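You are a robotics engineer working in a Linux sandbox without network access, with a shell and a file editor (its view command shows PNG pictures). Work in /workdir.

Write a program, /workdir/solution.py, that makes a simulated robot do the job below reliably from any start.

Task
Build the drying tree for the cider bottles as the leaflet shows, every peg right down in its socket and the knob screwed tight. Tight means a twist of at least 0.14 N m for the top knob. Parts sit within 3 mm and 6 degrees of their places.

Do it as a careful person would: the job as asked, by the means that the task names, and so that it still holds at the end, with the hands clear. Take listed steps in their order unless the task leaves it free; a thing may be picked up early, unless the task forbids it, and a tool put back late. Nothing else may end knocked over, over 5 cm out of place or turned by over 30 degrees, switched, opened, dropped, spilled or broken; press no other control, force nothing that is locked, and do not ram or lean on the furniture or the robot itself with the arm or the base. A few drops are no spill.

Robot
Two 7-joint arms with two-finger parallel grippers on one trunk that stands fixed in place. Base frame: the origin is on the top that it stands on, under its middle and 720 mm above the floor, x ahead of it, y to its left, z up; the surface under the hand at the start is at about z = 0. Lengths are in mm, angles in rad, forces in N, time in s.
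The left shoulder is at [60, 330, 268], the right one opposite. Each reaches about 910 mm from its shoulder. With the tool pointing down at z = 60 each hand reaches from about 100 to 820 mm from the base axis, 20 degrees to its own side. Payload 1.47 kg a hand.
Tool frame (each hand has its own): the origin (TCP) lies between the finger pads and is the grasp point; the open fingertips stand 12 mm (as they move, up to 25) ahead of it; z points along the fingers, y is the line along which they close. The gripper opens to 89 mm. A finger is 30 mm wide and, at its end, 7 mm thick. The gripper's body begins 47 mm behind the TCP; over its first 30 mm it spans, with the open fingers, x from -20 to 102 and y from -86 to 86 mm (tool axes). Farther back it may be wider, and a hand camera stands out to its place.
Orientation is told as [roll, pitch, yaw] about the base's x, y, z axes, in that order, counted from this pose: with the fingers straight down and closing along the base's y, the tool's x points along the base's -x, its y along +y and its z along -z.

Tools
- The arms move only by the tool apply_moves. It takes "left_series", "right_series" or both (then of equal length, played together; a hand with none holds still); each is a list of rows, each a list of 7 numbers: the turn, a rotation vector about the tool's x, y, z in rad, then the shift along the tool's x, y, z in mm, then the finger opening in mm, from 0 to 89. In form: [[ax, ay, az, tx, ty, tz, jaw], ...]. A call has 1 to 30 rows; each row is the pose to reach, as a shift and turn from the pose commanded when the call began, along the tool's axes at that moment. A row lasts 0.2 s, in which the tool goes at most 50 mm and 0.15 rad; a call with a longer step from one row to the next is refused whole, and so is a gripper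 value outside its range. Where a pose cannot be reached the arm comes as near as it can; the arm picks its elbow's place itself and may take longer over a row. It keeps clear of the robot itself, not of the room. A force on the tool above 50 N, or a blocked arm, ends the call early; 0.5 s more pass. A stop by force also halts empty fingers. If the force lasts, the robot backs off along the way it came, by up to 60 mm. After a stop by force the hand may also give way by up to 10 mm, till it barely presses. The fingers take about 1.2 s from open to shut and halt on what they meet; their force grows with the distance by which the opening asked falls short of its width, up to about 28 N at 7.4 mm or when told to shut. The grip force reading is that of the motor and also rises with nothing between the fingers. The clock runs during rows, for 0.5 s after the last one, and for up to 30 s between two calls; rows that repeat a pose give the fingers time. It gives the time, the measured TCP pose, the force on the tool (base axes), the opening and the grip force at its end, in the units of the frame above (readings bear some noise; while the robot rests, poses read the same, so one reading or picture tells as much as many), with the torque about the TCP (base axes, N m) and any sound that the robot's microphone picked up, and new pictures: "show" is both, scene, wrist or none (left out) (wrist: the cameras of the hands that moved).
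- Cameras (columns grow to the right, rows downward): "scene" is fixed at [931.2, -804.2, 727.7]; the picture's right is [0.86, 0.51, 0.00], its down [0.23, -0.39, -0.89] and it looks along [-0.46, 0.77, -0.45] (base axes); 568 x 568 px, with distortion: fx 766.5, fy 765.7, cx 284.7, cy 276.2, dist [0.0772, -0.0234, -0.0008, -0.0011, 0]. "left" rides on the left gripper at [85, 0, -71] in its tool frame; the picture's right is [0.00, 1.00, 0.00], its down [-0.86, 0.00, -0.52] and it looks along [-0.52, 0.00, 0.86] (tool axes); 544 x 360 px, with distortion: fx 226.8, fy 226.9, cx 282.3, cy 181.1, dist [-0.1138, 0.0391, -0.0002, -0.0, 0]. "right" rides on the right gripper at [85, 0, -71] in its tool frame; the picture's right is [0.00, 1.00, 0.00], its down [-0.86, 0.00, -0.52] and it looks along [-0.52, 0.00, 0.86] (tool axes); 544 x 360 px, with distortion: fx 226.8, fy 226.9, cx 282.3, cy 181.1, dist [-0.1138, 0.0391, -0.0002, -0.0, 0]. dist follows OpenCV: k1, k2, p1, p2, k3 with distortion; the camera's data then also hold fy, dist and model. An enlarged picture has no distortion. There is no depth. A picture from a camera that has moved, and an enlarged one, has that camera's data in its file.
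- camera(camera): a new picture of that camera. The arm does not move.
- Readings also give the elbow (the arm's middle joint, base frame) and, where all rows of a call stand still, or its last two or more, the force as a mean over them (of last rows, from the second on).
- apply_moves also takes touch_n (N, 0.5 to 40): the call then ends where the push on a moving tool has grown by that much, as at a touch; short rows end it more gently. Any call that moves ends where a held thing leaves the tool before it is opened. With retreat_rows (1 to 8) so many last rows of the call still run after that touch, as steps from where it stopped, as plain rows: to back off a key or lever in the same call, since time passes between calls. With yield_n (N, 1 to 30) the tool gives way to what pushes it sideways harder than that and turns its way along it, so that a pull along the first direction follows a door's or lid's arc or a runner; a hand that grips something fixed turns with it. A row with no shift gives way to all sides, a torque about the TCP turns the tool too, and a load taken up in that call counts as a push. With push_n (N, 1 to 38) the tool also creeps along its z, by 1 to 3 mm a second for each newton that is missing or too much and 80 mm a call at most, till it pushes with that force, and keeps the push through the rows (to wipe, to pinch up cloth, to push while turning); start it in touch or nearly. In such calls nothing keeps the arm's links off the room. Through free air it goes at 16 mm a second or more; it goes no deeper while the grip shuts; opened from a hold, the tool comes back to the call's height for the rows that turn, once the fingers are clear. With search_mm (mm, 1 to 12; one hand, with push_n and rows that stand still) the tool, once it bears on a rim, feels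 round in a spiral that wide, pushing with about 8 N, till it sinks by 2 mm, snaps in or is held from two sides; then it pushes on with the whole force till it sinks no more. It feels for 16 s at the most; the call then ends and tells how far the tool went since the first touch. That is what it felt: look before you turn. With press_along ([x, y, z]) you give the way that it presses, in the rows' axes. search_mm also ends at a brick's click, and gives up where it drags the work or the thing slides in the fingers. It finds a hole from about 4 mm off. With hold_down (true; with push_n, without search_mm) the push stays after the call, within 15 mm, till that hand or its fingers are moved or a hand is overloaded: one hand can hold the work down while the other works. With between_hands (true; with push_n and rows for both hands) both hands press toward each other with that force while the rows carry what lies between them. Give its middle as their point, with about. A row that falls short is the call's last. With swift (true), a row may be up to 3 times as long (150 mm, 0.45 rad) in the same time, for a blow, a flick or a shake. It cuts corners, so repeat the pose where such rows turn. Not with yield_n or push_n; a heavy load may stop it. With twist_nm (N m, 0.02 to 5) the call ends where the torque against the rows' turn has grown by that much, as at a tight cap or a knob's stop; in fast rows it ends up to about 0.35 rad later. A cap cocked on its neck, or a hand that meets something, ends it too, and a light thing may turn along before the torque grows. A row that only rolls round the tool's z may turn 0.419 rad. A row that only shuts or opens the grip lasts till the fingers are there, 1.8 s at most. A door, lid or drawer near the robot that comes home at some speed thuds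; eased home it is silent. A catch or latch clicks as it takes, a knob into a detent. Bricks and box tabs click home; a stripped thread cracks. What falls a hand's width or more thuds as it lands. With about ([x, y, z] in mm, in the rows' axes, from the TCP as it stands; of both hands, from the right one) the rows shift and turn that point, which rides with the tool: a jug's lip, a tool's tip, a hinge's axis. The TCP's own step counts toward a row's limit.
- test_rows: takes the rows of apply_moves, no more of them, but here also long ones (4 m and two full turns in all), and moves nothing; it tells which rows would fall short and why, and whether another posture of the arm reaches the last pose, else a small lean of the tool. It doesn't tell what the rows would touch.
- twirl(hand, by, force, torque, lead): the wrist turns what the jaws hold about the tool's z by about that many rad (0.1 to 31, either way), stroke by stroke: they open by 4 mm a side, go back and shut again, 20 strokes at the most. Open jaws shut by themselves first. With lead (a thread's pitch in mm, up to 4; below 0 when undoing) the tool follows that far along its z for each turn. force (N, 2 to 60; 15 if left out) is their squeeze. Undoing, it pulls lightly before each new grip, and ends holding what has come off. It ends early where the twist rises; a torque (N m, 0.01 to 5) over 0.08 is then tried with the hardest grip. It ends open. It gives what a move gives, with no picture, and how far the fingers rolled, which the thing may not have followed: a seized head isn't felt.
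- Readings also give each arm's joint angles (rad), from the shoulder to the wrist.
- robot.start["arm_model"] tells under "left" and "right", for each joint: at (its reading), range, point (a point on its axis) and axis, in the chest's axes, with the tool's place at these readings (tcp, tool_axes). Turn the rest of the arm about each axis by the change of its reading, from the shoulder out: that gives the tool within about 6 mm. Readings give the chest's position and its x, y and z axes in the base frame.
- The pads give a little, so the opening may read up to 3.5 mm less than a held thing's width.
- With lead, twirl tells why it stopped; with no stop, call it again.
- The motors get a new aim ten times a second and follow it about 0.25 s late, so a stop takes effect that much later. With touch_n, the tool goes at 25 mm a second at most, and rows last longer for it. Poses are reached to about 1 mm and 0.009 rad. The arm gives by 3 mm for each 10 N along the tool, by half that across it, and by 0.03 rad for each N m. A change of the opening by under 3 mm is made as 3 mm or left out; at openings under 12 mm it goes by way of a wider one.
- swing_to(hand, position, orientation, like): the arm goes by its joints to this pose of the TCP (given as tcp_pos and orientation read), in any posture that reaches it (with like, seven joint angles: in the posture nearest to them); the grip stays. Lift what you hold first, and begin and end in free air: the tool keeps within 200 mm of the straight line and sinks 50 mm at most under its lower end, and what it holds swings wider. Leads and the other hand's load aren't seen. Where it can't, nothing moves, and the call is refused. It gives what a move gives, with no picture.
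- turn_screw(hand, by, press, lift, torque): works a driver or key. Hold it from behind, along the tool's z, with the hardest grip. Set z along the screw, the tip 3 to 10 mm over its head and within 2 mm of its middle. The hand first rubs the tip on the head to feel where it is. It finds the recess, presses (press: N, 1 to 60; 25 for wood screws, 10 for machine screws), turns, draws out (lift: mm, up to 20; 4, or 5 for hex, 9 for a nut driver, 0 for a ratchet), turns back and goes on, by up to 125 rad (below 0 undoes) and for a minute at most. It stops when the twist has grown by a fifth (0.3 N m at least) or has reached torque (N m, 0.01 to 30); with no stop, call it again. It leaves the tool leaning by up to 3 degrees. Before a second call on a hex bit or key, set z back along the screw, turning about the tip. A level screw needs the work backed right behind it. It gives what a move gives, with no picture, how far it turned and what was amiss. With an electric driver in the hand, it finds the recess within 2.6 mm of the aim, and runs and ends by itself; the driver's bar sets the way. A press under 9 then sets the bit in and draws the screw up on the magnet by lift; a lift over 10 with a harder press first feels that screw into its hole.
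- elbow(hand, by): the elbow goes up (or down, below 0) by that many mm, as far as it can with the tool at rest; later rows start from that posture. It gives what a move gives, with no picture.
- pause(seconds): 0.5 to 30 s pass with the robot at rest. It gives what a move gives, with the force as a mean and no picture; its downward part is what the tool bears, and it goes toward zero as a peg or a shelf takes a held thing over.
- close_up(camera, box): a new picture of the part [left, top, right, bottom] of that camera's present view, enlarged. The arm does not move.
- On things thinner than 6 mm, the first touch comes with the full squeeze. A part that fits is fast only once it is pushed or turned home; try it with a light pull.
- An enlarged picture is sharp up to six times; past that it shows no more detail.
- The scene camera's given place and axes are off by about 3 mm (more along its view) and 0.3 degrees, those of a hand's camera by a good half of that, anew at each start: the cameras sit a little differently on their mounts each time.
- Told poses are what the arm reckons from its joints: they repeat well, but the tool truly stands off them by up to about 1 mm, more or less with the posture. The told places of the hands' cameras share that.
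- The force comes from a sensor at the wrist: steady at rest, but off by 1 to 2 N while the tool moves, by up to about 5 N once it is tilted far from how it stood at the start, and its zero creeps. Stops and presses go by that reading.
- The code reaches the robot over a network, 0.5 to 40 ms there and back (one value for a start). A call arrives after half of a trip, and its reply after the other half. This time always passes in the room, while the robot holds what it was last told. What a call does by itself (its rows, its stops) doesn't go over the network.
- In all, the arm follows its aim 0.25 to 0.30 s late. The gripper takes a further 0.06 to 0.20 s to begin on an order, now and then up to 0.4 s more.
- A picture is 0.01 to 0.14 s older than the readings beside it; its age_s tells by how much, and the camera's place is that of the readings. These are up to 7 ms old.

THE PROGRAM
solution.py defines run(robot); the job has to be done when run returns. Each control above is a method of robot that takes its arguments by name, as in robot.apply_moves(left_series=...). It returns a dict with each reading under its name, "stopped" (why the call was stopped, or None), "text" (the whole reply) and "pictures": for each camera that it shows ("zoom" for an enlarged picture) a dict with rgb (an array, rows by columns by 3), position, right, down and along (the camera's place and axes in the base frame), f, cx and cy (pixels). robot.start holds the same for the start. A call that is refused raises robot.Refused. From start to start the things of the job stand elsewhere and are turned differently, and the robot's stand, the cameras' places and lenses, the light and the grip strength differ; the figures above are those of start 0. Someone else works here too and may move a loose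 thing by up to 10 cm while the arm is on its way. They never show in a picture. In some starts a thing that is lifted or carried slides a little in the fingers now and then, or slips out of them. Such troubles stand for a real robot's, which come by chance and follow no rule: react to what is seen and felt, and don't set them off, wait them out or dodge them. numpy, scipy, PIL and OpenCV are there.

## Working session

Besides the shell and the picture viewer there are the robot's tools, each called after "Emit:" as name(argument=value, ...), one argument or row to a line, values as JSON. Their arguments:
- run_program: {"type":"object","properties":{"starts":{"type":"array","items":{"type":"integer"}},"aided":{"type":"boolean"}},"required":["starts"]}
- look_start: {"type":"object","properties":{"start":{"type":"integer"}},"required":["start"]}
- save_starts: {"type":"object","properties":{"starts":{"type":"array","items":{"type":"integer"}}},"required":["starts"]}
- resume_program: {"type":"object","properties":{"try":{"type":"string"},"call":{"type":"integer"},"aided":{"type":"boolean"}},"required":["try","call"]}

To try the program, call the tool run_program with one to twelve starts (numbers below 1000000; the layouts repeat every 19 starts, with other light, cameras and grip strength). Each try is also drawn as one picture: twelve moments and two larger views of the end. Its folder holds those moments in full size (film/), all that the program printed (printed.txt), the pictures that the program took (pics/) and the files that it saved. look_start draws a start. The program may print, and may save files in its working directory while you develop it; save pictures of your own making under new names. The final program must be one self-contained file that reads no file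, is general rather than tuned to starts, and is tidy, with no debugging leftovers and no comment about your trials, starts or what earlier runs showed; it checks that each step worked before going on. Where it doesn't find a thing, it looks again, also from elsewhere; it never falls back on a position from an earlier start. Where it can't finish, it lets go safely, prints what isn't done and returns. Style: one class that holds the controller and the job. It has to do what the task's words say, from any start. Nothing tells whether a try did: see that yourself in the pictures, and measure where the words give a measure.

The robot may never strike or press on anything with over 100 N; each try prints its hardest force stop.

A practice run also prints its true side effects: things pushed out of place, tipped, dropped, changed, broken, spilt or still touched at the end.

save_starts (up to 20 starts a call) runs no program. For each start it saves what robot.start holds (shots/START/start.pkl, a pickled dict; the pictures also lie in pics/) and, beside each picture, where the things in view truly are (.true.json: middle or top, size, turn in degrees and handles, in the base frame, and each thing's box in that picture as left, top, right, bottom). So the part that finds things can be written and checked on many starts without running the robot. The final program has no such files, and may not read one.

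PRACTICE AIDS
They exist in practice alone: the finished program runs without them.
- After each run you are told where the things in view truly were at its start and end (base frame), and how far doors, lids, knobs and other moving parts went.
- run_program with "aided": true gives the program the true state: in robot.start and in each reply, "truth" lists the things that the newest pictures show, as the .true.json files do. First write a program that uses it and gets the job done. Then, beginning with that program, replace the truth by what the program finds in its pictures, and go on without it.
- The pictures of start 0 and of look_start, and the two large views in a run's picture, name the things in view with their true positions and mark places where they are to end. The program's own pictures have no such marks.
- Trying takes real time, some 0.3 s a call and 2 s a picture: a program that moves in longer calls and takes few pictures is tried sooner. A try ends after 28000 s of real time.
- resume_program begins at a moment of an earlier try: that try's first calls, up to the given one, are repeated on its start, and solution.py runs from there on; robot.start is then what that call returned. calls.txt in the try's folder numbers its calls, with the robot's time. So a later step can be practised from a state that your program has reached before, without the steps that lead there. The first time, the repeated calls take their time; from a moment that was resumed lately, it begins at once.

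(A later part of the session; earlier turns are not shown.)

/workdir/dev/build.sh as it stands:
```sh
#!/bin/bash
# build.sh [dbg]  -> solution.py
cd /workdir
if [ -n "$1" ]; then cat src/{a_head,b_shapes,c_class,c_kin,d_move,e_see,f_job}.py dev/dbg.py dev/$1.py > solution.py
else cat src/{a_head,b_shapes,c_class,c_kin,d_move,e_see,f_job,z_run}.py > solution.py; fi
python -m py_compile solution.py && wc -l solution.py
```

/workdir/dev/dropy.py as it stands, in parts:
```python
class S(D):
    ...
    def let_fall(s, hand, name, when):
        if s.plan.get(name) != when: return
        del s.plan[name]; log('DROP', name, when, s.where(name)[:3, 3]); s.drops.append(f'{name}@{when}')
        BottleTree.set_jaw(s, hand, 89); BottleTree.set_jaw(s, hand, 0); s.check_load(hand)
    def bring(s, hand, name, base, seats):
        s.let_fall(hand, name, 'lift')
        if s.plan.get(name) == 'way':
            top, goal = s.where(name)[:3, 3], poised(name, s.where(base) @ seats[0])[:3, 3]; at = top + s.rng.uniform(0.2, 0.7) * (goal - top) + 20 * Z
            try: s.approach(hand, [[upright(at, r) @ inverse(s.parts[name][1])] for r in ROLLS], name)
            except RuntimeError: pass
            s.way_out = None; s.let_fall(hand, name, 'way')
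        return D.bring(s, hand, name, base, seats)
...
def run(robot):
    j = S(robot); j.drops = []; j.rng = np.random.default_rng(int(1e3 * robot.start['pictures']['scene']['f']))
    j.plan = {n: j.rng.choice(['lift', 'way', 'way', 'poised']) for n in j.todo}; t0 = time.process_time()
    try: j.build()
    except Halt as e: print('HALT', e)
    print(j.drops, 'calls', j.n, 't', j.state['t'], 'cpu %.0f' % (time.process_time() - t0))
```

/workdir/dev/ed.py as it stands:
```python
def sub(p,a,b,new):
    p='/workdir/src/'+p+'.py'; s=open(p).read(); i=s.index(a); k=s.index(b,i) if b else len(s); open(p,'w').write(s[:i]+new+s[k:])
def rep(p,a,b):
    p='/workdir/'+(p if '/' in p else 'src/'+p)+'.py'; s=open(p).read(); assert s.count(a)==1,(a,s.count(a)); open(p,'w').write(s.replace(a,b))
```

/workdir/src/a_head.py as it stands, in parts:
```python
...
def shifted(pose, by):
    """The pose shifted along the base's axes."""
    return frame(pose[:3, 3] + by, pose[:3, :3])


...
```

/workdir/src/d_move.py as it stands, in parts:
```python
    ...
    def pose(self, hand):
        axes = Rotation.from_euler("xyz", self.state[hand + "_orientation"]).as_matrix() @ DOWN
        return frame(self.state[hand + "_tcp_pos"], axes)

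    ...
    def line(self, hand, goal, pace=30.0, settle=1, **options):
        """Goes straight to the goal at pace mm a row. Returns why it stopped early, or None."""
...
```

Emit:
resume_program(
  try="034_start154",
  call=110,
  aided=true,
)

```text
start 154: the program ran to its end; ended at 471 s after 148 calls; force stops 0; side effects: tree knob is still touched; picture: runs/036_start154/film.png
truly, at the start (base frame, mm): drip dish middle [342.0, 107.0, 35.0], turned -144.0 degrees; red tier middle [294.0, -175.0, 68.0], turned -69.0 degrees; green tier middle [653.0, 153.0, 63.0], turned 165.0 degrees; bottle peg middle [150.0, -130.0, 66.0], turned 54.0 degrees; bottle peg middle [180.0, -88.0, 66.0], turned 54.0 degrees; bottle peg middle [211.0, -46.0, 66.0], turned 54.0 degrees; bottle peg middle [108.0, -99.0, 66.0], turned 54.0 degrees; bottle peg middle [138.0, -57.0, 66.0], turned 54.0 degrees; bottle peg middle [169.0, -15.0, 66.0], turned 54.0 degrees; bottle peg middle [523.0, 243.0, 66.0], turned 25.0 degrees; bottle peg middle [570.0, 266.0, 66.0], turned 25.0 degrees; bottle peg middle [617.0, 288.0, 66.0], turned 25.0 degrees; bottle peg middle [501.0, 290.0, 66.0], turned 25.0 degrees; bottle peg middle [548.0, 313.0, 66.0], turned 25.0 degrees; bottle peg middle [595.0, 335.0, 66.0], turned 25.0 degrees; top knob middle [696.0, 367.0, 18.0], turned 76.0 degrees
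truly, at the end (base frame, mm): drip dish middle [384.0, 59.0, 35.0], turned -143.0 degrees; red tier middle [383.0, 59.0, 118.0], turned -23.0 degrees; green tier middle [383.0, 59.0, 228.0], turned -113.0 degrees; bottle peg middle [148.0, -129.0, 66.0], turned 54.0 degrees; bottle peg middle [179.0, -87.0, 66.0], turned 54.0 degrees; bottle peg middle [210.0, -45.0, 66.0], turned 54.0 degrees; bottle peg middle [106.0, -98.0, 66.0], turned 54.0 degrees; bottle peg middle [137.0, -57.0, 66.0], turned 54.0 degrees; bottle peg middle [168.0, -15.0, 66.0], turned 54.0 degrees; bottle peg middle [523.0, 243.0, 66.0], turned 25.0 degrees; bottle peg middle [568.0, 268.0, 66.0], turned 31.0 degrees; bottle peg middle [617.0, 288.0, 66.0], turned 25.0 degrees; bottle peg middle [501.0, 290.0, 66.0], turned 25.0 degrees; bottle peg middle [548.0, 313.0, 66.0], turned 25.0 degrees; bottle peg middle [595.0, 335.0, 66.0], turned 25.0 degrees; top knob middle [384.0, 59.0, 307.0], turned 97.0 degrees
Setback: the green slipped out of the left hand
Setback: the green slipped out of the left hand
HALT knob on the stud
034_start154 calls 146 t 471.4
```

Emit:
resume_program(
  try="034_start158",
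  call=99,
  aided=true,
)

```text
start 158: the program ran to its end; ended at 413 s after 143 calls; force stops 0; side effects: tree knob is still touched; picture: runs/037_start158/film.png
truly, at the start (base frame, mm): drip dish middle [392.0, 116.0, 35.0], turned 52.0 degrees; red tier middle [260.0, -221.0, 68.0], turned 60.0 degrees; green tier middle [676.0, 153.0, 63.0], turned -140.0 degrees; bottle peg middle [156.0, -88.0, 66.0], turned 27.0 degrees; bottle peg middle [202.0, -64.0, 66.0], turned 27.0 degrees; bottle peg middle [248.0, -40.0, 66.0], turned 27.0 degrees; bottle peg middle [132.0, -42.0, 66.0], turned 27.0 degrees; bottle peg middle [178.0, -18.0, 66.0], turned 27.0 degrees; bottle peg middle [224.0, 6.0, 66.0], turned 27.0 degrees; bottle peg middle [557.0, 295.0, 66.0], turned 26.0 degrees; bottle peg middle [603.0, 318.0, 66.0], turned 26.0 degrees; bottle peg middle [650.0, 341.0, 66.0], turned 26.0 degrees; bottle peg middle [534.0, 342.0, 66.0], turned 26.0 degrees; bottle peg middle [580.0, 365.0, 66.0], turned 26.0 degrees; bottle peg middle [627.0, 388.0, 66.0], turned 26.0 degrees; top knob middle [727.0, 275.0, 18.0], turned 93.0 degrees
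truly, at the end (base frame, mm): drip dish middle [392.0, 116.0, 35.0], turned 52.0 degrees; red tier middle [392.0, 116.0, 118.0], turned 112.0 degrees; green tier middle [392.0, 116.0, 228.0], turned -97.0 degrees; bottle peg middle [156.0, -88.0, 66.0], turned 27.0 degrees; bottle peg middle [202.0, -64.0, 66.0], turned 27.0 degrees; bottle peg middle [248.0, -40.0, 66.0], turned 27.0 degrees; bottle peg middle [132.0, -42.0, 66.0], turned 27.0 degrees; bottle peg middle [178.0, -18.0, 66.0], turned 27.0 degrees; bottle peg middle [224.0, 6.0, 66.0], turned 27.0 degrees; bottle peg middle [557.0, 295.0, 66.0], turned 26.0 degrees; bottle peg middle [603.0, 318.0, 66.0], turned 26.0 degrees; bottle peg middle [650.0, 341.0, 66.0], turned 26.0 degrees; bottle peg middle [534.0, 342.0, 66.0], turned 26.0 degrees; bottle peg middle [580.0, 365.0, 66.0], turned 26.0 degrees; bottle peg middle [627.0, 388.0, 66.0], turned 26.0 degrees; top knob middle [392.0, 116.0, 307.0], turned 173.0 degrees
Setback: the knob is not where it was
HALT knob on the stud
034_start158 calls 141 t 413.1
```

```bash
cd /workdir && for r in 035_start153 036_start154; do echo == $r; awk '/pick_up/{p=1} /find$/{p=0} p' runs/$r/log.txt | grep -v -E '^(right|left|chest)' | cut -c1-215 | head -48; done
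```

```text
== 035_start153
0 t=130.8 pick_up green
  1 132.8 apply r  [300.3, -570.3, 419.9] [-0.001, 0.002, 2.36] F [-0.1, -0.2, 0.0] w 33.2 0.1 
  2 135.9 swing l  [300.4, 571.1, 420.0] [0.002, -0.003, -2.353] F [0.0, 0.1, -0.1] w 88.8 0.0  [-0.75 -0.41 -0.02  1.89 -0.01  1.67  0.01]
  travel left cost -55.0 posture off 0.03
  3 138.7 swing r  [408.9, 180.4, 149.4] [-0.005, -0.748, -0.707] F [0.0, 0.5, -0.6] w 33.2 0.0  [ 1.24  0.8  -0.04  1.22 -0.67  1.46 -1.03]
  travel right cost 38.0 posture off 0.03
  4 139.6 apply r  [429.5, 161.9, 121.6] [0.003, -0.754, -0.723] F [0.0, 0.3, -0.3] w 33.2 0.1 
  5 142.4 apply r {'touch_n': 5} [453.6, 141.4, 87.5] [0.003, -0.752, -0.724] F [0.1, 0.4, -0.4] w 33.2 0.2 
  6 144.0 apply r  [453.5, 141.4, 87.5] [0.003, -0.752, -0.716] F [0.2, 0.4, -0.5] w 0.0 20.5 
6 FAIL in pick_up: the green is not where it was
6 FAIL in take: the green is not where it was
6 FAIL in put_tier: the green is not where it was
6 t=144.0 back_out
  7 145.4 apply r  [453.5, 141.4, 87.5] [0.003, -0.752, -0.716] F [0.2, 0.3, -0.5] w 24.0 0.1 
  8 147.3 apply r  [409.5, 180.6, 150.7] [-0.004, -0.745, -0.717] F [0.1, 0.1, -0.5] w 24.0 0.0 
== 036_start154
0 t=158.2 pick_up green
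  1 161.1 apply l  [598.8, 476.3, 390.1] [0.002, -0.004, 3.14] F [0.5, 0.5, 0.3] w 33.1 0.0 
  2 162.8 swing l  [656.6, 215.4, 170.0] [-0.001, -0.304, -2.864] F [0.5, 0.2, 1.2] w 33.1 0.0  [0.11 0.82 0.05 0.98 0.09 1.62 0.42]
  travel left cost 53.2 posture off 0.04
  3 164.6 apply l  [645.9, 213.5, 130.0] [0.002, -0.298, -2.864] F [0.1, 0.0, 1.0] w 33.1 0.0 
  4 167.2 apply l {'touch_n': 5} [632.5, 208.8, 89.0] [0.002, -0.298, -2.864] F [0.3, 0.0, 1.2] w 33.1 0.0 
  5 168.5 apply l  [632.5, 208.8, 89.0] [0.002, -0.298, -2.873] F [0.1, -0.1, 1.3] w 18.4 28.0 
  6 169.9 apply l  [632.5, 208.7, 114.5] [0.002, -0.297, -2.873] F [0.5, 0.2, -0.5] w 18.4 27.7 
  7 172.2 apply l  [664.3, 217.7, 219.5] [0.002, -0.297, -2.873] F [0.2, 0.1, -0.4] w 18.4 27.5 
7 t=172.2 set_down left green
  8 174.2 swing l  [629.4, 131.8, 174.3] [0.0, -0.302, -2.62] F [0.4, -0.1, -0.6] w 18.4 28.2  [0.24 0.7  0.02 1.18 0.2  1.48 0.74]
  travel left cost 100.0 posture off 0.0
  9 175.4 apply l  [629.3, 131.5, 137.0] [0.002, -0.3, -2.619] F [0.1, 0.2, -0.1] w 18.4 27.4 
  10 181.5 apply l {'touch_n': 4} [630.7, 131.6, 89.0] [0.0, -0.299, -2.619] F [0.4, 0.6, 1.6] w 18.4 27.9 ['stopped in row 28 (left hand): TOUCH'] [0.25 0.78 0.02 1.3  0.21 1.28 0.7 ]
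10 t=181.5 release left green table
  11 182.8 apply l  [629.7, 131.6, 88.9] [0.0, -0.299, -2.619] F [0.1, 0.1, 1.3] w 32.8 0.2 
  12 184.2 apply l  [651.5, 143.7, 170.9] [0.002, -0.299, -2.619] F [0.0, 0.1, 0.8] w 32.8 0.1 
27 t=204.1 pick_up green
  28 228.6 apply l  [368.8, 5.1, 390.0] [-0.002, 0.0, 2.096] F [0.5, 0.0, 0.3] w 64.1 0.0 
  29 230.8 swing l  [655.6, 193.7, 113.3] [0.004, -0.604, -2.318] F [-0.4, 0.6, 1.9] w 64.1 0.1  [0.02 0.98 0.05 0.94 0.41 1.63 0.82]
  travel left cost 40.8 posture off 0.0
  30 231.9 apply l  [639.5, 176.3, 80.0] [-0.003, -0.599, -2.318] F [-0.3, 0.4, 1.9] w 64.1 0.1 
  31 234.5 apply l {'touch_n': 5} [622.4, 158.1, 43.5] [-0.003, -0.599, -2.318] F [-0.6, 0.4, 2.3] w 64.1 0.0 
  32 236.3 apply l  [622.9, 158.3, 43.5] [-0.003, -0.597, -2.318] F [-1.2, 0.4, 2.3] w 41.8 27.5 
  33 237.6 apply l  [622.9, 158.2, 68.7] [-0.003, -0.597, -2.318] F [-0.7, 0.6, 0.7] w 41.8 28.0 
  34 239.1 apply l  [622.5, 158.5, 177.9] [-0.007, -0.597, -2.313] F [-0.6, 0.8, 2.2] w 0.0 1.5 ['stopped in row 5 (left hand): the held thing left the tool'] [0.07 0.77 0.06 1.12 0.43 1.63 0.89]
  35 240.2 pause r {'seconds': 0.6} [300.8, -570.3, 419.3] [0.002, -0.003, 2.354] F [-0.4, -0.6, 0.4] w 88.9 0.0 
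35 SLIP the green slipped out of the left hand 42, -0.37, 0.17]
35 FAIL in pick_up: the green slipped out of the left hand
35 FAIL in take: the green slipped out of the left hand
35 FAIL in put_tier: the green slipped out of the left hand
35 t=240.2 back_out
  36 241.8 apply l  [622.7, 158.4, 177.9] [-0.007, -0.599, -2.315] F [-0.5, 0.6, 2.3] w 24.1 0.2 
  37 243.3 apply l  [655.0, 193.2, 183.6] [-0.007, -0.599, -2.315] F [-0.5, 0.3, 2.1] w 24.1 0.0 
52 t=261.1 pick_up green
  53 283.0 apply r  [300.8, -570.2, 419.2] [0.002, -0.003, 2.353] F [-0.5, -0.2, 0.2] w 64.1 0.1 
  54 285.9 apply l  [434.0, 410.5, 390.6] [-0.001, -0.002, -2.618] F [0.3, 0.1, 0.6] w 32.4 0.0 
  55 288.2 swing l  [638.4, 196.0, 166.7] [-0.002, -0.45, -2.718] F [0.5, 0.1, 1.9] w 32.4 0.1  [0.11 0.89 0.04 0.89 0.2  1.75 0.56]
  travel left cost 44.9 posture off 0.02
  56 289.2 apply l  [620.8, 190.4, 130.8] [0.0, -0.448, -2.717] F [0.3, 0.0, 2.2] w 32.4 0.1 
  57 291.9 apply l {'touch_n': 5} [603.8, 181.1, 90.2] [0.0, -0.45, -2.717] F [0.2, 0.1, 1.8] w 32.4 0.0 
  58 293.5 apply l  [603.7, 181.1, 89.0] [-0.002, -0.45, -2.717] F [0.2, 0.3, 1.7] w 18.4 27.5 
  59 294.9 apply l  [603.6, 180.7, 114.1] [0.0, -0.45, -2.717] F [0.1, 0.3, 0.1] w 18.4 28.3 
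  60 296.4 apply l  [603.8, 181.7, 225.2] [0.0, -0.45, -2.717] F [0.2, -0.2, 0.3] w 18.4 28.1 
60 t=296.4 set_down left green
  61 299.2 swing l  [324.2, -155.9, 223.4] [-0.002, -0.453, 2.623] F [1.1, -0.2, 1.0] w 0.0 22.9 ['heard: thud', 'stopped (left hand): the held thing left the tool'] [0.96 0.69 0.04 1.06 0.18 1.8  0.48]
  62 300.4 pause r {'seconds': 0.6} [300.6, -570.4, 419.2] [0.002, -0.003, 2.354] F [-0.4, -0.3, 0.3] w 64.1 0.0 
62 SLIP the green slipped out of the left hand .47, -0.25, 0.28]
```

```bash
cd /workdir && python - <<'E'
exec(open('dev/ed.py').read())
rep('dev/dropy',"j.plan = {n: j.rng.choice(['lift', 'way', 'way', 'poised']) for n in j.todo}","j.plan = {n: j.rng.choice(['high', 'poised', 'poised'] if n == 'knob' else ['lift', 'high', 'way', 'poised']) for n in j.todo}")
rep('dev/dropy',"        s.let_fall(hand, name, 'lift')\n","""        s.let_fall(hand, name, 'lift')
        if s.plan.get(name) == 'high':
            s.line(hand, shifted(s.pose(hand), s.rng.uniform(30, 80) * Z)); s.let_fall(hand, name, 'high')
""")
E
dev/build.sh dropy
```

```text
1766 solution.py
```

Emit:
run_program(
  starts=[159,160,161,162,163,164,166,167],
  aided=true,
)

```text
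start 159: the program ran to its end; ended at 329 s after 191 calls; force stops 0; side effects: tree knob is still touched; picture: runs/038_start159/film.png
truly, at the start (base frame, mm): drip dish middle [394.0, 165.0, 35.0], turned 42.0 degrees; red tier middle [364.0, -141.0, 68.0], turned 46.0 degrees; green tier middle [695.0, 181.0, 63.0], turned 146.0 degrees; bottle peg middle [193.0, -82.0, 66.0], turned 25.0 degrees; bottle peg middle [240.0, -60.0, 66.0], turned 25.0 degrees; bottle peg middle [287.0, -38.0, 66.0], turned 25.0 degrees; bottle peg middle [171.0, -35.0, 66.0], turned 25.0 degrees; bottle peg middle [218.0, -13.0, 66.0], turned 25.0 degrees; bottle peg middle [265.0, 9.0, 66.0], turned 25.0 degrees; bottle peg middle [604.0, 307.0, 66.0], turned 54.0 degrees; bottle peg middle [634.0, 349.0, 66.0], turned 54.0 degrees; bottle peg middle [665.0, 391.0, 66.0], turned 54.0 degrees; bottle peg middle [562.0, 338.0, 66.0], turned 54.0 degrees; bottle peg middle [592.0, 380.0, 66.0], turned 54.0 degrees; bottle peg middle [623.0, 422.0, 66.0], turned 54.0 degrees; top knob middle [763.0, 349.0, 18.0], turned 39.0 degrees
truly, at the end (base frame, mm): drip dish middle [394.0, 165.0, 35.0], turned 42.0 degrees; red tier middle [395.0, 165.0, 118.0], turned 101.0 degrees; green tier middle [395.0, 165.0, 228.0], turned 131.0 degrees; bottle peg middle [193.0, -82.0, 66.0], turned 25.0 degrees; bottle peg middle [240.0, -60.0, 66.0], turned 25.0 degrees; bottle peg middle [287.0, -38.0, 66.0], turned 25.0 degrees; bottle peg middle [171.0, -35.0, 66.0], turned 25.0 degrees; bottle peg middle [218.0, -13.0, 66.0], turned 25.0 degrees; bottle peg middle [265.0, 9.0, 66.0], turned 25.0 degrees; bottle peg middle [604.0, 307.0, 66.0], turned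 54.0 degrees; bottle peg middle [634.0, 349.0, 66.0], turned 54.0 degrees; bottle peg middle [665.0, 391.0, 66.0], turned 54.0 degrees; bottle peg middle [562.0, 338.0, 66.0], turned 54.0 degrees; bottle peg middle [592.0, 380.0, 66.0], turned 54.0 degrees; bottle peg middle [623.0, 422.0, 66.0], turned 54.0 degrees; top knob middle [395.0, 165.0, 307.0], turned 102.0 degrees
Setback: the red slipped out of the left hand
Setback: the green slipped out of the left hand
Setback: the knob slipped out of the left hand
HALT knob on the stud
['red@way', 'green@high', 'knob@high'] calls 191 t 328.9 cpu 80

start 160: the program ran to its end; ended at 1030 s after 481 calls; force stops 0; side effects: none; picture: runs/038_start160/film.png
truly, at the start (base frame, mm): drip dish middle [347.0, 105.0, 35.0], turned -56.0 degrees; red tier middle [305.0, -174.0, 68.0], turned -19.0 degrees; green tier middle [609.0, 175.0, 63.0], turned -43.0 degrees; bottle peg middle [120.0, -142.0, 66.0], turned 29.0 degrees; bottle peg middle [165.0, -117.0, 66.0], turned 29.0 degrees; bottle peg middle [210.0, -92.0, 66.0], turned 29.0 degrees; bottle peg middle [94.0, -97.0, 66.0], turned 29.0 degrees; bottle peg middle [140.0, -71.0, 66.0], turned 29.0 degrees; bottle peg middle [185.0, -46.0, 66.0], turned 29.0 degrees; bottle peg middle [536.0, 273.0, 66.0], turned 77.0 degrees; bottle peg middle [548.0, 323.0, 66.0], turned 77.0 degrees; bottle peg middle [560.0, 374.0, 66.0], turned 77.0 degrees; bottle peg middle [486.0, 285.0, 66.0], turned 77.0 degrees; bottle peg middle [498.0, 335.0, 66.0], turned 77.0 degrees; bottle peg middle [510.0, 386.0, 66.0], turned 77.0 degrees; top knob middle [758.0, 248.0, 18.0], turned 62.0 degrees
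truly, at the end (base frame, mm): drip dish middle [347.0, 105.0, 35.0], turned -56.0 degrees; red tier middle [347.0, 105.0, 118.0], turned 0.0 degrees; green tier middle [347.0, 105.0, 228.0], turned 148.0 degrees; bottle peg middle [120.0, -142.0, 66.0], turned 29.0 degrees; bottle peg middle [165.0, -117.0, 66.0], turned 29.0 degrees; bottle peg middle [210.0, -92.0, 66.0], turned 29.0 degrees; bottle peg middle [94.0, -97.0, 66.0], turned 29.0 degrees; bottle peg middle [140.0, -71.0, 66.0], turned 29.0 degrees; bottle peg middle [185.0, -46.0, 66.0], turned 29.0 degrees; bottle peg middle [536.0, 273.0, 66.0], turned 77.0 degrees; bottle peg middle [548.0, 323.0, 66.0], turned 77.0 degrees; bottle peg middle [560.0, 374.0, 66.0], turned 77.0 degrees; bottle peg middle [486.0, 285.0, 66.0], turned 77.0 degrees; bottle peg middle [498.0, 335.0, 66.0], turned 77.0 degrees; bottle peg middle [510.0, 386.0, 66.0], turned 77.0 degrees; top knob middle [347.0, 105.0, 298.0], turned 88.0 degrees
Setback: the red slipped out of the left hand
Setback: the green slipped out of the left hand
Setback: not found: green
Setback: the knob slipped out of the left hand
The tree is built.
['red@high', 'green@way', 'knob@poised'] calls 481 t 1030.1 cpu 265

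start 161: the program ran to its end; ended at 429 s after 247 calls; force stops 0; side effects: none; picture: runs/038_start161/film.png
truly, at the start (base frame, mm): drip dish middle [357.0, 84.0, 35.0], turned 61.0 degrees; red tier middle [268.0, -221.0, 68.0], turned 164.0 degrees; green tier middle [645.0, 145.0, 63.0], turned 43.0 degrees; bottle peg middle [140.0, -163.0, 66.0], turned 35.0 degrees; bottle peg middle [183.0, -133.0, 66.0], turned 35.0 degrees; bottle peg middle [225.0, -103.0, 66.0], turned 35.0 degrees; bottle peg middle [110.0, -120.0, 66.0], turned 35.0 degrees; bottle peg middle [153.0, -90.0, 66.0], turned 35.0 degrees; bottle peg middle [195.0, -60.0, 66.0], turned 35.0 degrees; bottle peg middle [569.0, 275.0, 66.0], turned 36.0 degrees; bottle peg middle [611.0, 305.0, 66.0], turned 36.0 degrees; bottle peg middle [653.0, 336.0, 66.0], turned 36.0 degrees; bottle peg middle [538.0, 317.0, 66.0], turned 36.0 degrees; bottle peg middle [580.0, 347.0, 66.0], turned 36.0 degrees; bottle peg middle [622.0, 378.0, 66.0], turned 36.0 degrees; top knob middle [774.0, 283.0, 18.0], turned 28.0 degrees
truly, at the end (base frame, mm): drip dish middle [357.0, 84.0, 35.0], turned 61.0 degrees; red tier middle [358.0, 84.0, 118.0], turned 121.0 degrees; green tier middle [358.0, 84.0, 228.0], turned 30.0 degrees; bottle peg middle [140.0, -163.0, 66.0], turned 35.0 degrees; bottle peg middle [183.0, -133.0, 66.0], turned 35.0 degrees; bottle peg middle [225.0, -103.0, 66.0], turned 35.0 degrees; bottle peg middle [110.0, -120.0, 66.0], turned 35.0 degrees; bottle peg middle [153.0, -90.0, 66.0], turned 35.0 degrees; bottle peg middle [195.0, -60.0, 66.0], turned 35.0 degrees; bottle peg middle [569.0, 275.0, 66.0], turned 36.0 degrees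; bottle peg middle [611.0, 305.0, 66.0], turned 36.0 degrees; bottle peg middle [653.0, 336.0, 66.0], turned 36.0 degrees; bottle peg middle [538.0, 317.0, 66.0], turned 36.0 degrees; bottle peg middle [580.0, 347.0, 66.0], turned 36.0 degrees; bottle peg middle [622.0, 378.0, 66.0], turned 36.0 degrees; top knob middle [393.0, 15.0, 27.0], turned -123.0 degrees
Setback: the red slipped out of the left hand
Setback: the green slipped out of the left hand
Setback: the knob slipped out of the left hand
Setback: there is no room to pick the knob up
Setback: there is no room to pick the knob up
Setback: there is no room to pick the knob up
Setback: there is no room to pick the knob up
Setback: there is no room to pick the knob up
Setback: there is no room to pick the knob up
Setback: there is no room to pick the knob up
Not done: the knob, the green tier's pegs, centring the tiers, parking the hands
['red@way', 'green@high', 'knob@poised'] calls 247 t 428.6 cpu 104

start 162: the program ran to its end; ended at 253 s after 160 calls; force stops 0; side effects: tree knob is still touched; picture: runs/038_start162/film.png
truly, at the start (base frame, mm): drip dish middle [426.0, 75.0, 35.0], turned -129.0 degrees; red tier middle [316.0, -134.0, 68.0], turned 65.0 degrees; green tier middle [696.0, 185.0, 63.0], turned 71.0 degrees; bottle peg middle [142.0, -79.0, 66.0], turned 35.0 degrees; bottle peg middle [185.0, -49.0, 66.0], turned 35.0 degrees; bottle peg middle [228.0, -20.0, 66.0], turned 35.0 degrees; bottle peg middle [113.0, -37.0, 66.0], turned 35.0 degrees; bottle peg middle [155.0, -7.0, 66.0], turned 35.0 degrees; bottle peg middle [198.0, 23.0, 66.0], turned 35.0 degrees; bottle peg middle [602.0, 280.0, 66.0], turned 54.0 degrees; bottle peg middle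 [632.0, 322.0, 66.0], turned 54.0 degrees; bottle peg middle [663.0, 364.0, 66.0], turned 54.0 degrees; bottle peg middle [560.0, 310.0, 66.0], turned 54.0 degrees; bottle peg middle [590.0, 353.0, 66.0], turned 54.0 degrees; bottle peg middle [621.0, 395.0, 66.0], turned 54.0 degrees; top knob middle [800.0, 264.0, 18.0], turned 17.0 degrees
truly, at the end (base frame, mm): drip dish middle [426.0, 75.0, 35.0], turned -129.0 degrees; red tier middle [427.0, 76.0, 118.0], turned 111.0 degrees; green tier middle [427.0, 75.0, 228.0], turned 20.0 degrees; bottle peg middle [142.0, -79.0, 66.0], turned 35.0 degrees; bottle peg middle [185.0, -49.0, 66.0], turned 35.0 degrees; bottle peg middle [228.0, -20.0, 66.0], turned 35.0 degrees; bottle peg middle [113.0, -37.0, 66.0], turned 35.0 degrees; bottle peg middle [155.0, -7.0, 66.0], turned 35.0 degrees; bottle peg middle [198.0, 23.0, 66.0], turned 35.0 degrees; bottle peg middle [602.0, 280.0, 66.0], turned 54.0 degrees; bottle peg middle [632.0, 322.0, 66.0], turned 54.0 degrees; bottle peg middle [663.0, 364.0, 66.0], turned 54.0 degrees; bottle peg middle [560.0, 310.0, 66.0], turned 54.0 degrees; bottle peg middle [590.0, 353.0, 66.0], turned 54.0 degrees; bottle peg middle [621.0, 395.0, 66.0], turned 54.0 degrees; top knob middle [427.0, 75.0, 307.0], turned 111.0 degrees
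Setback: the red slipped out of the left hand
Setback: the knob slipped out of the left hand
HALT knob on the stud
['red@poised', 'green@lift', 'knob@high'] calls 160 t 253.1 cpu 56

start 163: the program ran to its end; ended at 553 s after 238 calls; force stops 0; side effects: none; picture: runs/038_start163/film.png
truly, at the start (base frame, mm): drip dish middle [394.0, 135.0, 35.0], turned 39.0 degrees; red tier middle [297.0, -168.0, 68.0], turned 93.0 degrees; green tier middle [637.0, 200.0, 63.0], turned -145.0 degrees; bottle peg middle [177.0, -120.0, 66.0], turned 57.0 degrees; bottle peg middle [205.0, -76.0, 66.0], turned 57.0 degrees; bottle peg middle [233.0, -32.0, 66.0], turned 57.0 degrees; bottle peg middle [133.0, -92.0, 66.0], turned 57.0 degrees; bottle peg middle [162.0, -48.0, 66.0], turned 57.0 degrees; bottle peg middle [190.0, -4.0, 66.0], turned 57.0 degrees; bottle peg middle [491.0, 359.0, 66.0], turned 25.0 degrees; bottle peg middle [538.0, 381.0, 66.0], turned 25.0 degrees; bottle peg middle [585.0, 403.0, 66.0], turned 25.0 degrees; bottle peg middle [468.0, 406.0, 66.0], turned 25.0 degrees; bottle peg middle [516.0, 428.0, 66.0], turned 25.0 degrees; bottle peg middle [563.0, 450.0, 66.0], turned 25.0 degrees; top knob middle [715.0, 343.0, 18.0], turned 41.0 degrees
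truly, at the end (base frame, mm): drip dish middle [394.0, 135.0, 35.0], turned 39.0 degrees; red tier middle [394.0, 135.0, 118.0], turned 95.0 degrees; green tier middle [393.0, 135.0, 228.0], turned -176.0 degrees; bottle peg middle [177.0, -120.0, 66.0], turned 57.0 degrees; bottle peg middle [205.0, -76.0, 66.0], turned 57.0 degrees; bottle peg middle [233.0, -32.0, 66.0], turned 57.0 degrees; bottle peg middle [133.0, -92.0, 66.0], turned 57.0 degrees; bottle peg middle [162.0, -48.0, 66.0], turned 57.0 degrees; bottle peg middle [190.0, -4.0, 66.0], turned 57.0 degrees; bottle peg middle [491.0, 359.0, 66.0], turned 25.0 degrees; bottle peg middle [538.0, 381.0, 66.0], turned 25.0 degrees; bottle peg middle [585.0, 403.0, 66.0], turned 25.0 degrees; bottle peg middle [468.0, 406.0, 66.0], turned 25.0 degrees; bottle peg middle [516.0, 428.0, 66.0], turned 25.0 degrees; bottle peg middle [563.0, 450.0, 66.0], turned 25.0 degrees; top knob middle [393.0, 135.0, 298.0], turned 94.0 degrees
Setback: the red slipped out of the left hand
Setback: the green slipped out of the left hand
Setback: the green is not where it was
Setback: the knob slipped out of the left hand
The tree is built.
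['red@high', 'green@high', 'knob@poised'] calls 238 t 552.6 cpu 100

start 164: the program ran to its end; ended at 1661 s after 833 calls; force stops 0; side effects: none; picture: runs/038_start164/film.png
truly, at the start (base frame, mm): drip dish middle [369.0, 67.0, 35.0], turned -34.0 degrees; red tier middle [197.0, -245.0, 68.0], turned 117.0 degrees; green tier middle [639.0, 185.0, 63.0], turned -102.0 degrees; bottle peg middle [152.0, -141.0, 66.0], turned 50.0 degrees; bottle peg middle [185.0, -101.0, 66.0], turned 50.0 degrees; bottle peg middle [219.0, -62.0, 66.0], turned 50.0 degrees; bottle peg middle [112.0, -108.0, 66.0], turned 50.0 degrees; bottle peg middle [145.0, -68.0, 66.0], turned 50.0 degrees; bottle peg middle [179.0, -28.0, 66.0], turned 50.0 degrees; bottle peg middle [440.0, 276.0, 66.0], turned 23.0 degrees; bottle peg middle [488.0, 296.0, 66.0], turned 23.0 degrees; bottle peg middle [536.0, 317.0, 66.0], turned 23.0 degrees; bottle peg middle [420.0, 324.0, 66.0], turned 23.0 degrees; bottle peg middle [468.0, 344.0, 66.0], turned 23.0 degrees; bottle peg middle [516.0, 365.0, 66.0], turned 23.0 degrees; top knob middle [734.0, 329.0, 18.0], turned -87.0 degrees
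truly, at the end (base frame, mm): drip dish middle [369.0, 67.0, 35.0], turned -34.0 degrees; red tier middle [369.0, 67.0, 118.0], turned 82.0 degrees; green tier middle [368.0, 67.0, 228.0], turned -131.0 degrees; bottle peg middle [152.0, -141.0, 66.0], turned 50.0 degrees; bottle peg middle [185.0, -101.0, 66.0], turned 50.0 degrees; bottle peg middle [219.0, -62.0, 66.0], turned 50.0 degrees; bottle peg middle [112.0, -108.0, 66.0], turned 50.0 degrees; bottle peg middle [145.0, -68.0, 66.0], turned 50.0 degrees; bottle peg middle [179.0, -28.0, 66.0], turned 50.0 degrees; bottle peg middle [440.0, 276.0, 66.0], turned 23.0 degrees; bottle peg middle [488.0, 296.0, 66.0], turned 23.0 degrees; bottle peg middle [536.0, 317.0, 66.0], turned 23.0 degrees; bottle peg middle [420.0, 324.0, 66.0], turned 23.0 degrees; bottle peg middle [468.0, 344.0, 66.0], turned 23.0 degrees; bottle peg middle [516.0, 365.0, 66.0], turned 23.0 degrees; top knob middle [368.0, 67.0, 298.0], turned -42.0 degrees
Setback: the red slipped out of the left hand
Setback: the green slipped out of the left hand
Setback: the knob slipped out of the left hand
Setback: not found: knob
The tree is built.
['red@high', 'green@high', 'knob@poised'] calls 833 t 1661.0 cpu 517

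start 166: the program ran to its end; ended at 574 s after 241 calls; force stops 0; side effects: none; picture: runs/038_start166/film.png
truly, at the start (base frame, mm): drip dish middle [412.0, 155.0, 35.0], turned 137.0 degrees; red tier middle [219.0, -128.0, 68.0], turned -12.0 degrees; green tier middle [617.0, 311.0, 63.0], turned 34.0 degrees; bottle peg middle [109.0, 33.0, 66.0], turned 40.0 degrees; bottle peg middle [149.0, 66.0, 66.0], turned 40.0 degrees; bottle peg middle [189.0, 99.0, 66.0], turned 40.0 degrees; bottle peg middle [76.0, 73.0, 66.0], turned 40.0 degrees; bottle peg middle [116.0, 106.0, 66.0], turned 40.0 degrees; bottle peg middle [156.0, 139.0, 66.0], turned 40.0 degrees; bottle peg middle [491.0, 413.0, 66.0], turned 49.0 degrees; bottle peg middle [525.0, 452.0, 66.0], turned 49.0 degrees; bottle peg middle [558.0, 492.0, 66.0], turned 49.0 degrees; bottle peg middle [451.0, 447.0, 66.0], turned 49.0 degrees; bottle peg middle [485.0, 486.0, 66.0], turned 49.0 degrees; bottle peg middle [519.0, 526.0, 66.0], turned 49.0 degrees; top knob middle [810.0, 327.0, 18.0], turned 153.0 degrees
truly, at the end (base frame, mm): drip dish middle [412.0, 155.0, 35.0], turned 137.0 degrees; red tier middle [412.0, 155.0, 118.0], turned 13.0 degrees; green tier middle [412.0, 155.0, 228.0], turned -18.0 degrees; bottle peg middle [109.0, 33.0, 66.0], turned 40.0 degrees; bottle peg middle [149.0, 66.0, 66.0], turned 40.0 degrees; bottle peg middle [189.0, 99.0, 66.0], turned 40.0 degrees; bottle peg middle [76.0, 73.0, 66.0], turned 40.0 degrees; bottle peg middle [116.0, 106.0, 66.0], turned 40.0 degrees; bottle peg middle [156.0, 139.0, 66.0], turned 40.0 degrees; bottle peg middle [491.0, 413.0, 66.0], turned 49.0 degrees; bottle peg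 middle [525.0, 452.0, 66.0], turned 49.0 degrees; bottle peg middle [558.0, 492.0, 66.0], turned 49.0 degrees; bottle peg middle [451.0, 447.0, 66.0], turned 49.0 degrees; bottle peg middle [485.0, 486.0, 66.0], turned 49.0 degrees; bottle peg middle [519.0, 526.0, 66.0], turned 49.0 degrees; top knob middle [412.0, 155.0, 298.0], turned -168.0 degrees
Setback: the red slipped out of the left hand
Setback: the green slipped out of the left hand
Setback: the knob slipped out of the left hand
The tree is built.
['red@high', 'green@high', 'knob@poised'] calls 241 t 573.5 cpu 82

start 167: the program ran to its end; ended at 3679 s after 1628 calls; force stops 0; side effects: none; picture: runs/038_start167/film.png
truly, at the start (base frame, mm): drip dish middle [392.0, 140.0, 35.0], turned 47.0 degrees; red tier middle [342.0, -131.0, 68.0], turned 119.0 degrees; green tier middle [689.0, 159.0, 63.0], turned 146.0 degrees; bottle peg middle [210.0, -107.0, 66.0], turned 68.0 degrees; bottle peg middle [230.0, -59.0, 66.0], turned 68.0 degrees; bottle peg middle [249.0, -11.0, 66.0], turned 68.0 degrees; bottle peg middle [162.0, -87.0, 66.0], turned 68.0 degrees; bottle peg middle [181.0, -39.0, 66.0], turned 68.0 degrees; bottle peg middle [201.0, 9.0, 66.0], turned 68.0 degrees; bottle peg middle [615.0, 269.0, 66.0], turned 35.0 degrees; bottle peg middle [658.0, 299.0, 66.0], turned 35.0 degrees; bottle peg middle [701.0, 329.0, 66.0], turned 35.0 degrees; bottle peg middle [585.0, 312.0, 66.0], turned 35.0 degrees; bottle peg middle [628.0, 342.0, 66.0], turned 35.0 degrees; bottle peg middle [671.0, 371.0, 66.0], turned 35.0 degrees; top knob middle [782.0, 210.0, 18.0], turned 59.0 degrees
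truly, at the end (base frame, mm): drip dish middle [392.0, 140.0, 35.0], turned 47.0 degrees; red tier middle [392.0, 140.0, 118.0], turned 167.0 degrees; green tier middle [650.0, 157.0, 38.0], turned 90.0 degrees; bottle peg middle [210.0, -107.0, 66.0], turned 68.0 degrees; bottle peg middle [230.0, -59.0, 66.0], turned 68.0 degrees; bottle peg middle [249.0, -11.0, 66.0], turned 68.0 degrees; bottle peg middle [162.0, -87.0, 66.0], turned 68.0 degrees; bottle peg middle [181.0, -39.0, 66.0], turned 68.0 degrees; bottle peg middle [201.0, 9.0, 66.0], turned 68.0 degrees; bottle peg middle [615.0, 269.0, 66.0], turned 35.0 degrees; bottle peg middle [658.0, 299.0, 66.0], turned 35.0 degrees; bottle peg middle [701.0, 329.0, 66.0], turned 35.0 degrees; bottle peg middle [585.0, 312.0, 66.0], turned 35.0 degrees; bottle peg middle [628.0, 342.0, 66.0], turned 35.0 degrees; bottle peg middle [671.0, 371.0, 66.0], turned 35.0 degrees; top knob middle [782.0, 210.0, 18.0], turned 59.0 degrees
Setback: the red slipped out of the left hand
Setback: the green slipped out of the left hand
Setback: can't get a good hold of the green
Setback: can't get a good hold of the green
Setback: can't get a good hold of the green
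Setback: can't get a good hold of the green
Setback: can't get a good hold of the green
Setback: can't get a good hold of the green
Setback: can't get a good hold of the green
Not done: the green tier, the knob, the green tier's pegs, centring the tiers, parking the hands
['red@poised', 'green@way'] calls 1628 t 3678.8 cpu 1218
```

```bash
cd /workdir; echo == 167; grep -E 'DROP|circle (True|False)|pick_up|set_down|travel.*cost [1-9][0-9]|TOUCH' runs/038_start167/log.txt | cut -c1-170 | sed -n '1,40p'; echo == 160; grep -E 'DROP|circle (True|False)|fit_fallen|densest|FAIL in find' runs/038_start160/log.txt | cut -c1-130 | sed -n '5,22p'; echo == 164; grep -E 'DROP|circle (True|False)|fit_fallen|densest|FAIL in find' runs/038_start164/log.txt | cut -c1-130 | awk '/DROP knob/{p=1} p' | head -12
```

```text
== 167
DROP red poised [391.85 140.92 115.52]
  circle True [391.04 140.09  49.16] err [-1.04  0.02 -1.34] yaw -0.4 tilt 0.1/0 set()
DROP green way [522.7  148.13 163.88]
  circle True [604.39 193.58  58.56] err [-1.2  -0.75 -1.37] yaw -28.1 tilt 110.5/110 {'green'}
107 t=169.6 pick_up green
  travel left cost 53.5 posture off 0.03
114 t=202.6 set_down left green
  travel left cost 100.6 posture off 0.04
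  117 211.5 apply l {'touch_n': 4} [689.1, 155.3, 31.6] [-0.003, -0.15, 3.138] F [0.2, 0.0, -0.1] w 41.5 23.0 ['stopped in row 27 (left hand): TOUCH'] [ 0.24  1.    0.04 
  circle True [588.97 155.68  59.37] err [-1.49 -0.69 -0.51] yaw -0.4 tilt 110.5/110 {'green'}
134 t=232.0 pick_up green
  travel left cost 53.4 posture off 0.0
141 t=264.1 set_down left green
  travel left cost 100.6 posture off 0.01
  144 273.8 apply l {'touch_n': 4} [689.8, 155.2, 32.7] [0.002, -0.153, 3.14] F [-0.5, -0.3, 0.2] w 41.5 22.8 ['stopped in row 27 (left hand): TOUCH'] [0.25 1.01 0.01 1.0
  circle True [589.07 155.24  59.24] err [-1.37 -0.63 -0.6 ] yaw 0.1 tilt 110.5/110 {'green'}
161 t=293.9 pick_up green
  travel left cost 53.4 posture off 0.01
168 t=323.6 set_down left green
  travel left cost 100.6 posture off 0.01
  171 332.5 apply l {'touch_n': 4} [689.9, 155.8, 32.4] [0.002, -0.154, 3.14] F [-0.3, -0.4, 0.0] w 41.5 22.5 ['stopped in row 27 (left hand): TOUCH'] [0.26 1.01 0.   1.0
  circle True [589.37 155.02  59.09] err [-1.1  -0.61 -0.84] yaw -28.3 tilt 110.5/110 {'green'}
188 t=353.9 pick_up green
  travel left cost 53.5 posture off 0.01
195 t=386.2 set_down left green
  travel left cost 100.4 posture off 0.01
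  198 395.0 apply l {'touch_n': 4} [690.2, 154.5, 32.8] [0.005, -0.152, 3.136] F [0.5, -0.4, -0.1] w 41.5 22.2 ['stopped in row 27 (left hand): TOUCH'] [0.26 1.01 0.01 1.
  circle True [588.86 155.45  58.73] err [-1.54 -0.03 -1.01] yaw 28.4 tilt 110.4/110 {'green'}
215 t=415.7 pick_up green
  travel left cost 53.4 posture off 0.01
222 t=449.6 set_down left green
  travel left cost 100.7 posture off 0.01
  225 458.5 apply l {'touch_n': 4} [689.6, 154.8, 31.3] [-0.002, -0.15, -3.14] F [-0.3, -0.3, 0.3] w 42.0 22.1 ['stopped in row 27 (left hand): TOUCH'] [0.26 1.01 0.   1.
  circle True [589.78 153.7   58.71] err [-1.81 -0.29 -1.52] yaw 28.4 tilt 110.8/110 {'green'}
242 t=476.3 pick_up green
  travel left cost 53.7 posture off 0.01
250 t=510.2 set_down left green
  travel left cost 100.8 posture off 0.0
  253 519.4 apply l {'touch_n': 4} [689.7, 154.6, 31.0] [-0.007, -0.154, -3.138] F [0.0, 0.0, -0.4] w 41.5 23.2 ['stopped in row 28 (left hand): TOUCH'] [0.26 1.02 0.01 1
  circle True [589.35 153.32  58.68] err [-2.09 -0.06 -1.15] yaw 29.6 tilt 110.4/110 {'green'}
== 160
DROP green way [546.61 156.71 102.23]
  densest green [547.01 157.11   0.  ] [477.01 117.11  51.  ]
  fit_fallen 2 green [477.01 117.11  51.  ] share 0.69 [504.59 117.02  59.6 ] tilt 106
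  circle True [504.59 117.02  59.6 ] err [-0.09 -2.25  0.52] yaw -29.6 tilt 105.9/106 {'green'}
  densest green [715.38 223.08  58.26] [695.38 213.08  51.  ]
  fit_fallen 3 green [695.38 213.08  51.  ] share 0.70 [725.76 211.85  60.18] tilt 110
  circle True [725.76 211.85  60.18] err [ 0.2  -1.82  0.3 ] yaw -28.5 tilt 110.5/110 {'green'}
  densest green [550.95 164.06  -1.  ] [550.95 164.06  27.  ]
  fit_fallen 4 green [550.95 164.06  27.  ] share 0.56 [550.41 163.86   1.09] tilt 1
  circle False [550.95 164.06 -15.02] err [ -1.05  -0.94 -15.52] yaw -1.0 tilt 0.0/0 {'green'}
  circle False [555. 165.   0.] err [ 3.   0.  -0.5] yaw -1.0 tilt 0.0/0 {'green'}
  circle False [565. 165.   0.] err [13.   0.  -0.5] yaw -1.0 tilt 0.0/0 {'green'}
  circle False [560. 160.   0.] err [ 8.  -5.  -0.5] yaw -1.0 tilt 0.0/0 {'green'}
  circle False [570. 180.   0.] err [18.  15.  -0.5] yaw -1.0 tilt 0.0/0 {'green'}
  circle False [555. 160.   0.] err [ 3.  -5.  -0.5] yaw -1.0 tilt 0.0/0 {'green'}
  circle False [555. 165.   0.] err [ 3.   0.  -0.5] yaw -1.0 tilt 0.0/0 {'green'}
  circle False [555. 165.   0.] err [ 3.   0.  -0.5] yaw -1.0 tilt 0.0/0 {'green'}
  circle False [550. 160.   0.] err [-2.  -5.  -0.5] yaw -1.0 tilt 0.0/0 {'green'}
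== 164
DROP knob poised [369.46  67.24 324.28]
  densest knob [369.46  67.24   0.  ] [359.46  57.24 303.  ]
  fit_fallen 3 knob [359.46  57.24 303.  ] share 0.50 [369.3   67.72 289.6 ] tilt 1
  circle False [359.46  57.24 282.  ] err [-8.54 -9.76 -7.  ] yaw 4.0 tilt 0.0/0 {'knob'}
  densest knob [-85. 765.   0.] [ 35. 625. 255.]
  fit_fallen 4 knob [ 35. 625. 255.] share 0.26 [  1.6  526.17 244.5 ] tilt 114
  circle False [ 35. 625. 234.] err [-333.  558.  -55.] yaw 4.0 tilt 0.0/0 {'knob'}
  densest knob [340. 495.   0.] [390. 475. 111.]
  fit_fallen 5 knob [390. 475. 111.] share 0.27 [383.14 524.6   88.85] tilt 95
  circle False [390. 475.  90.] err [  22.  408. -199.] yaw 4.0 tilt 0.0/0 {'knob'}
  densest knob [ 40. 780.   0.] [140. 740. 255.]
  fit_fallen 6 knob [140. 740. 255.] share 0.25 [164.05 773.87 235.34] tilt 92
```

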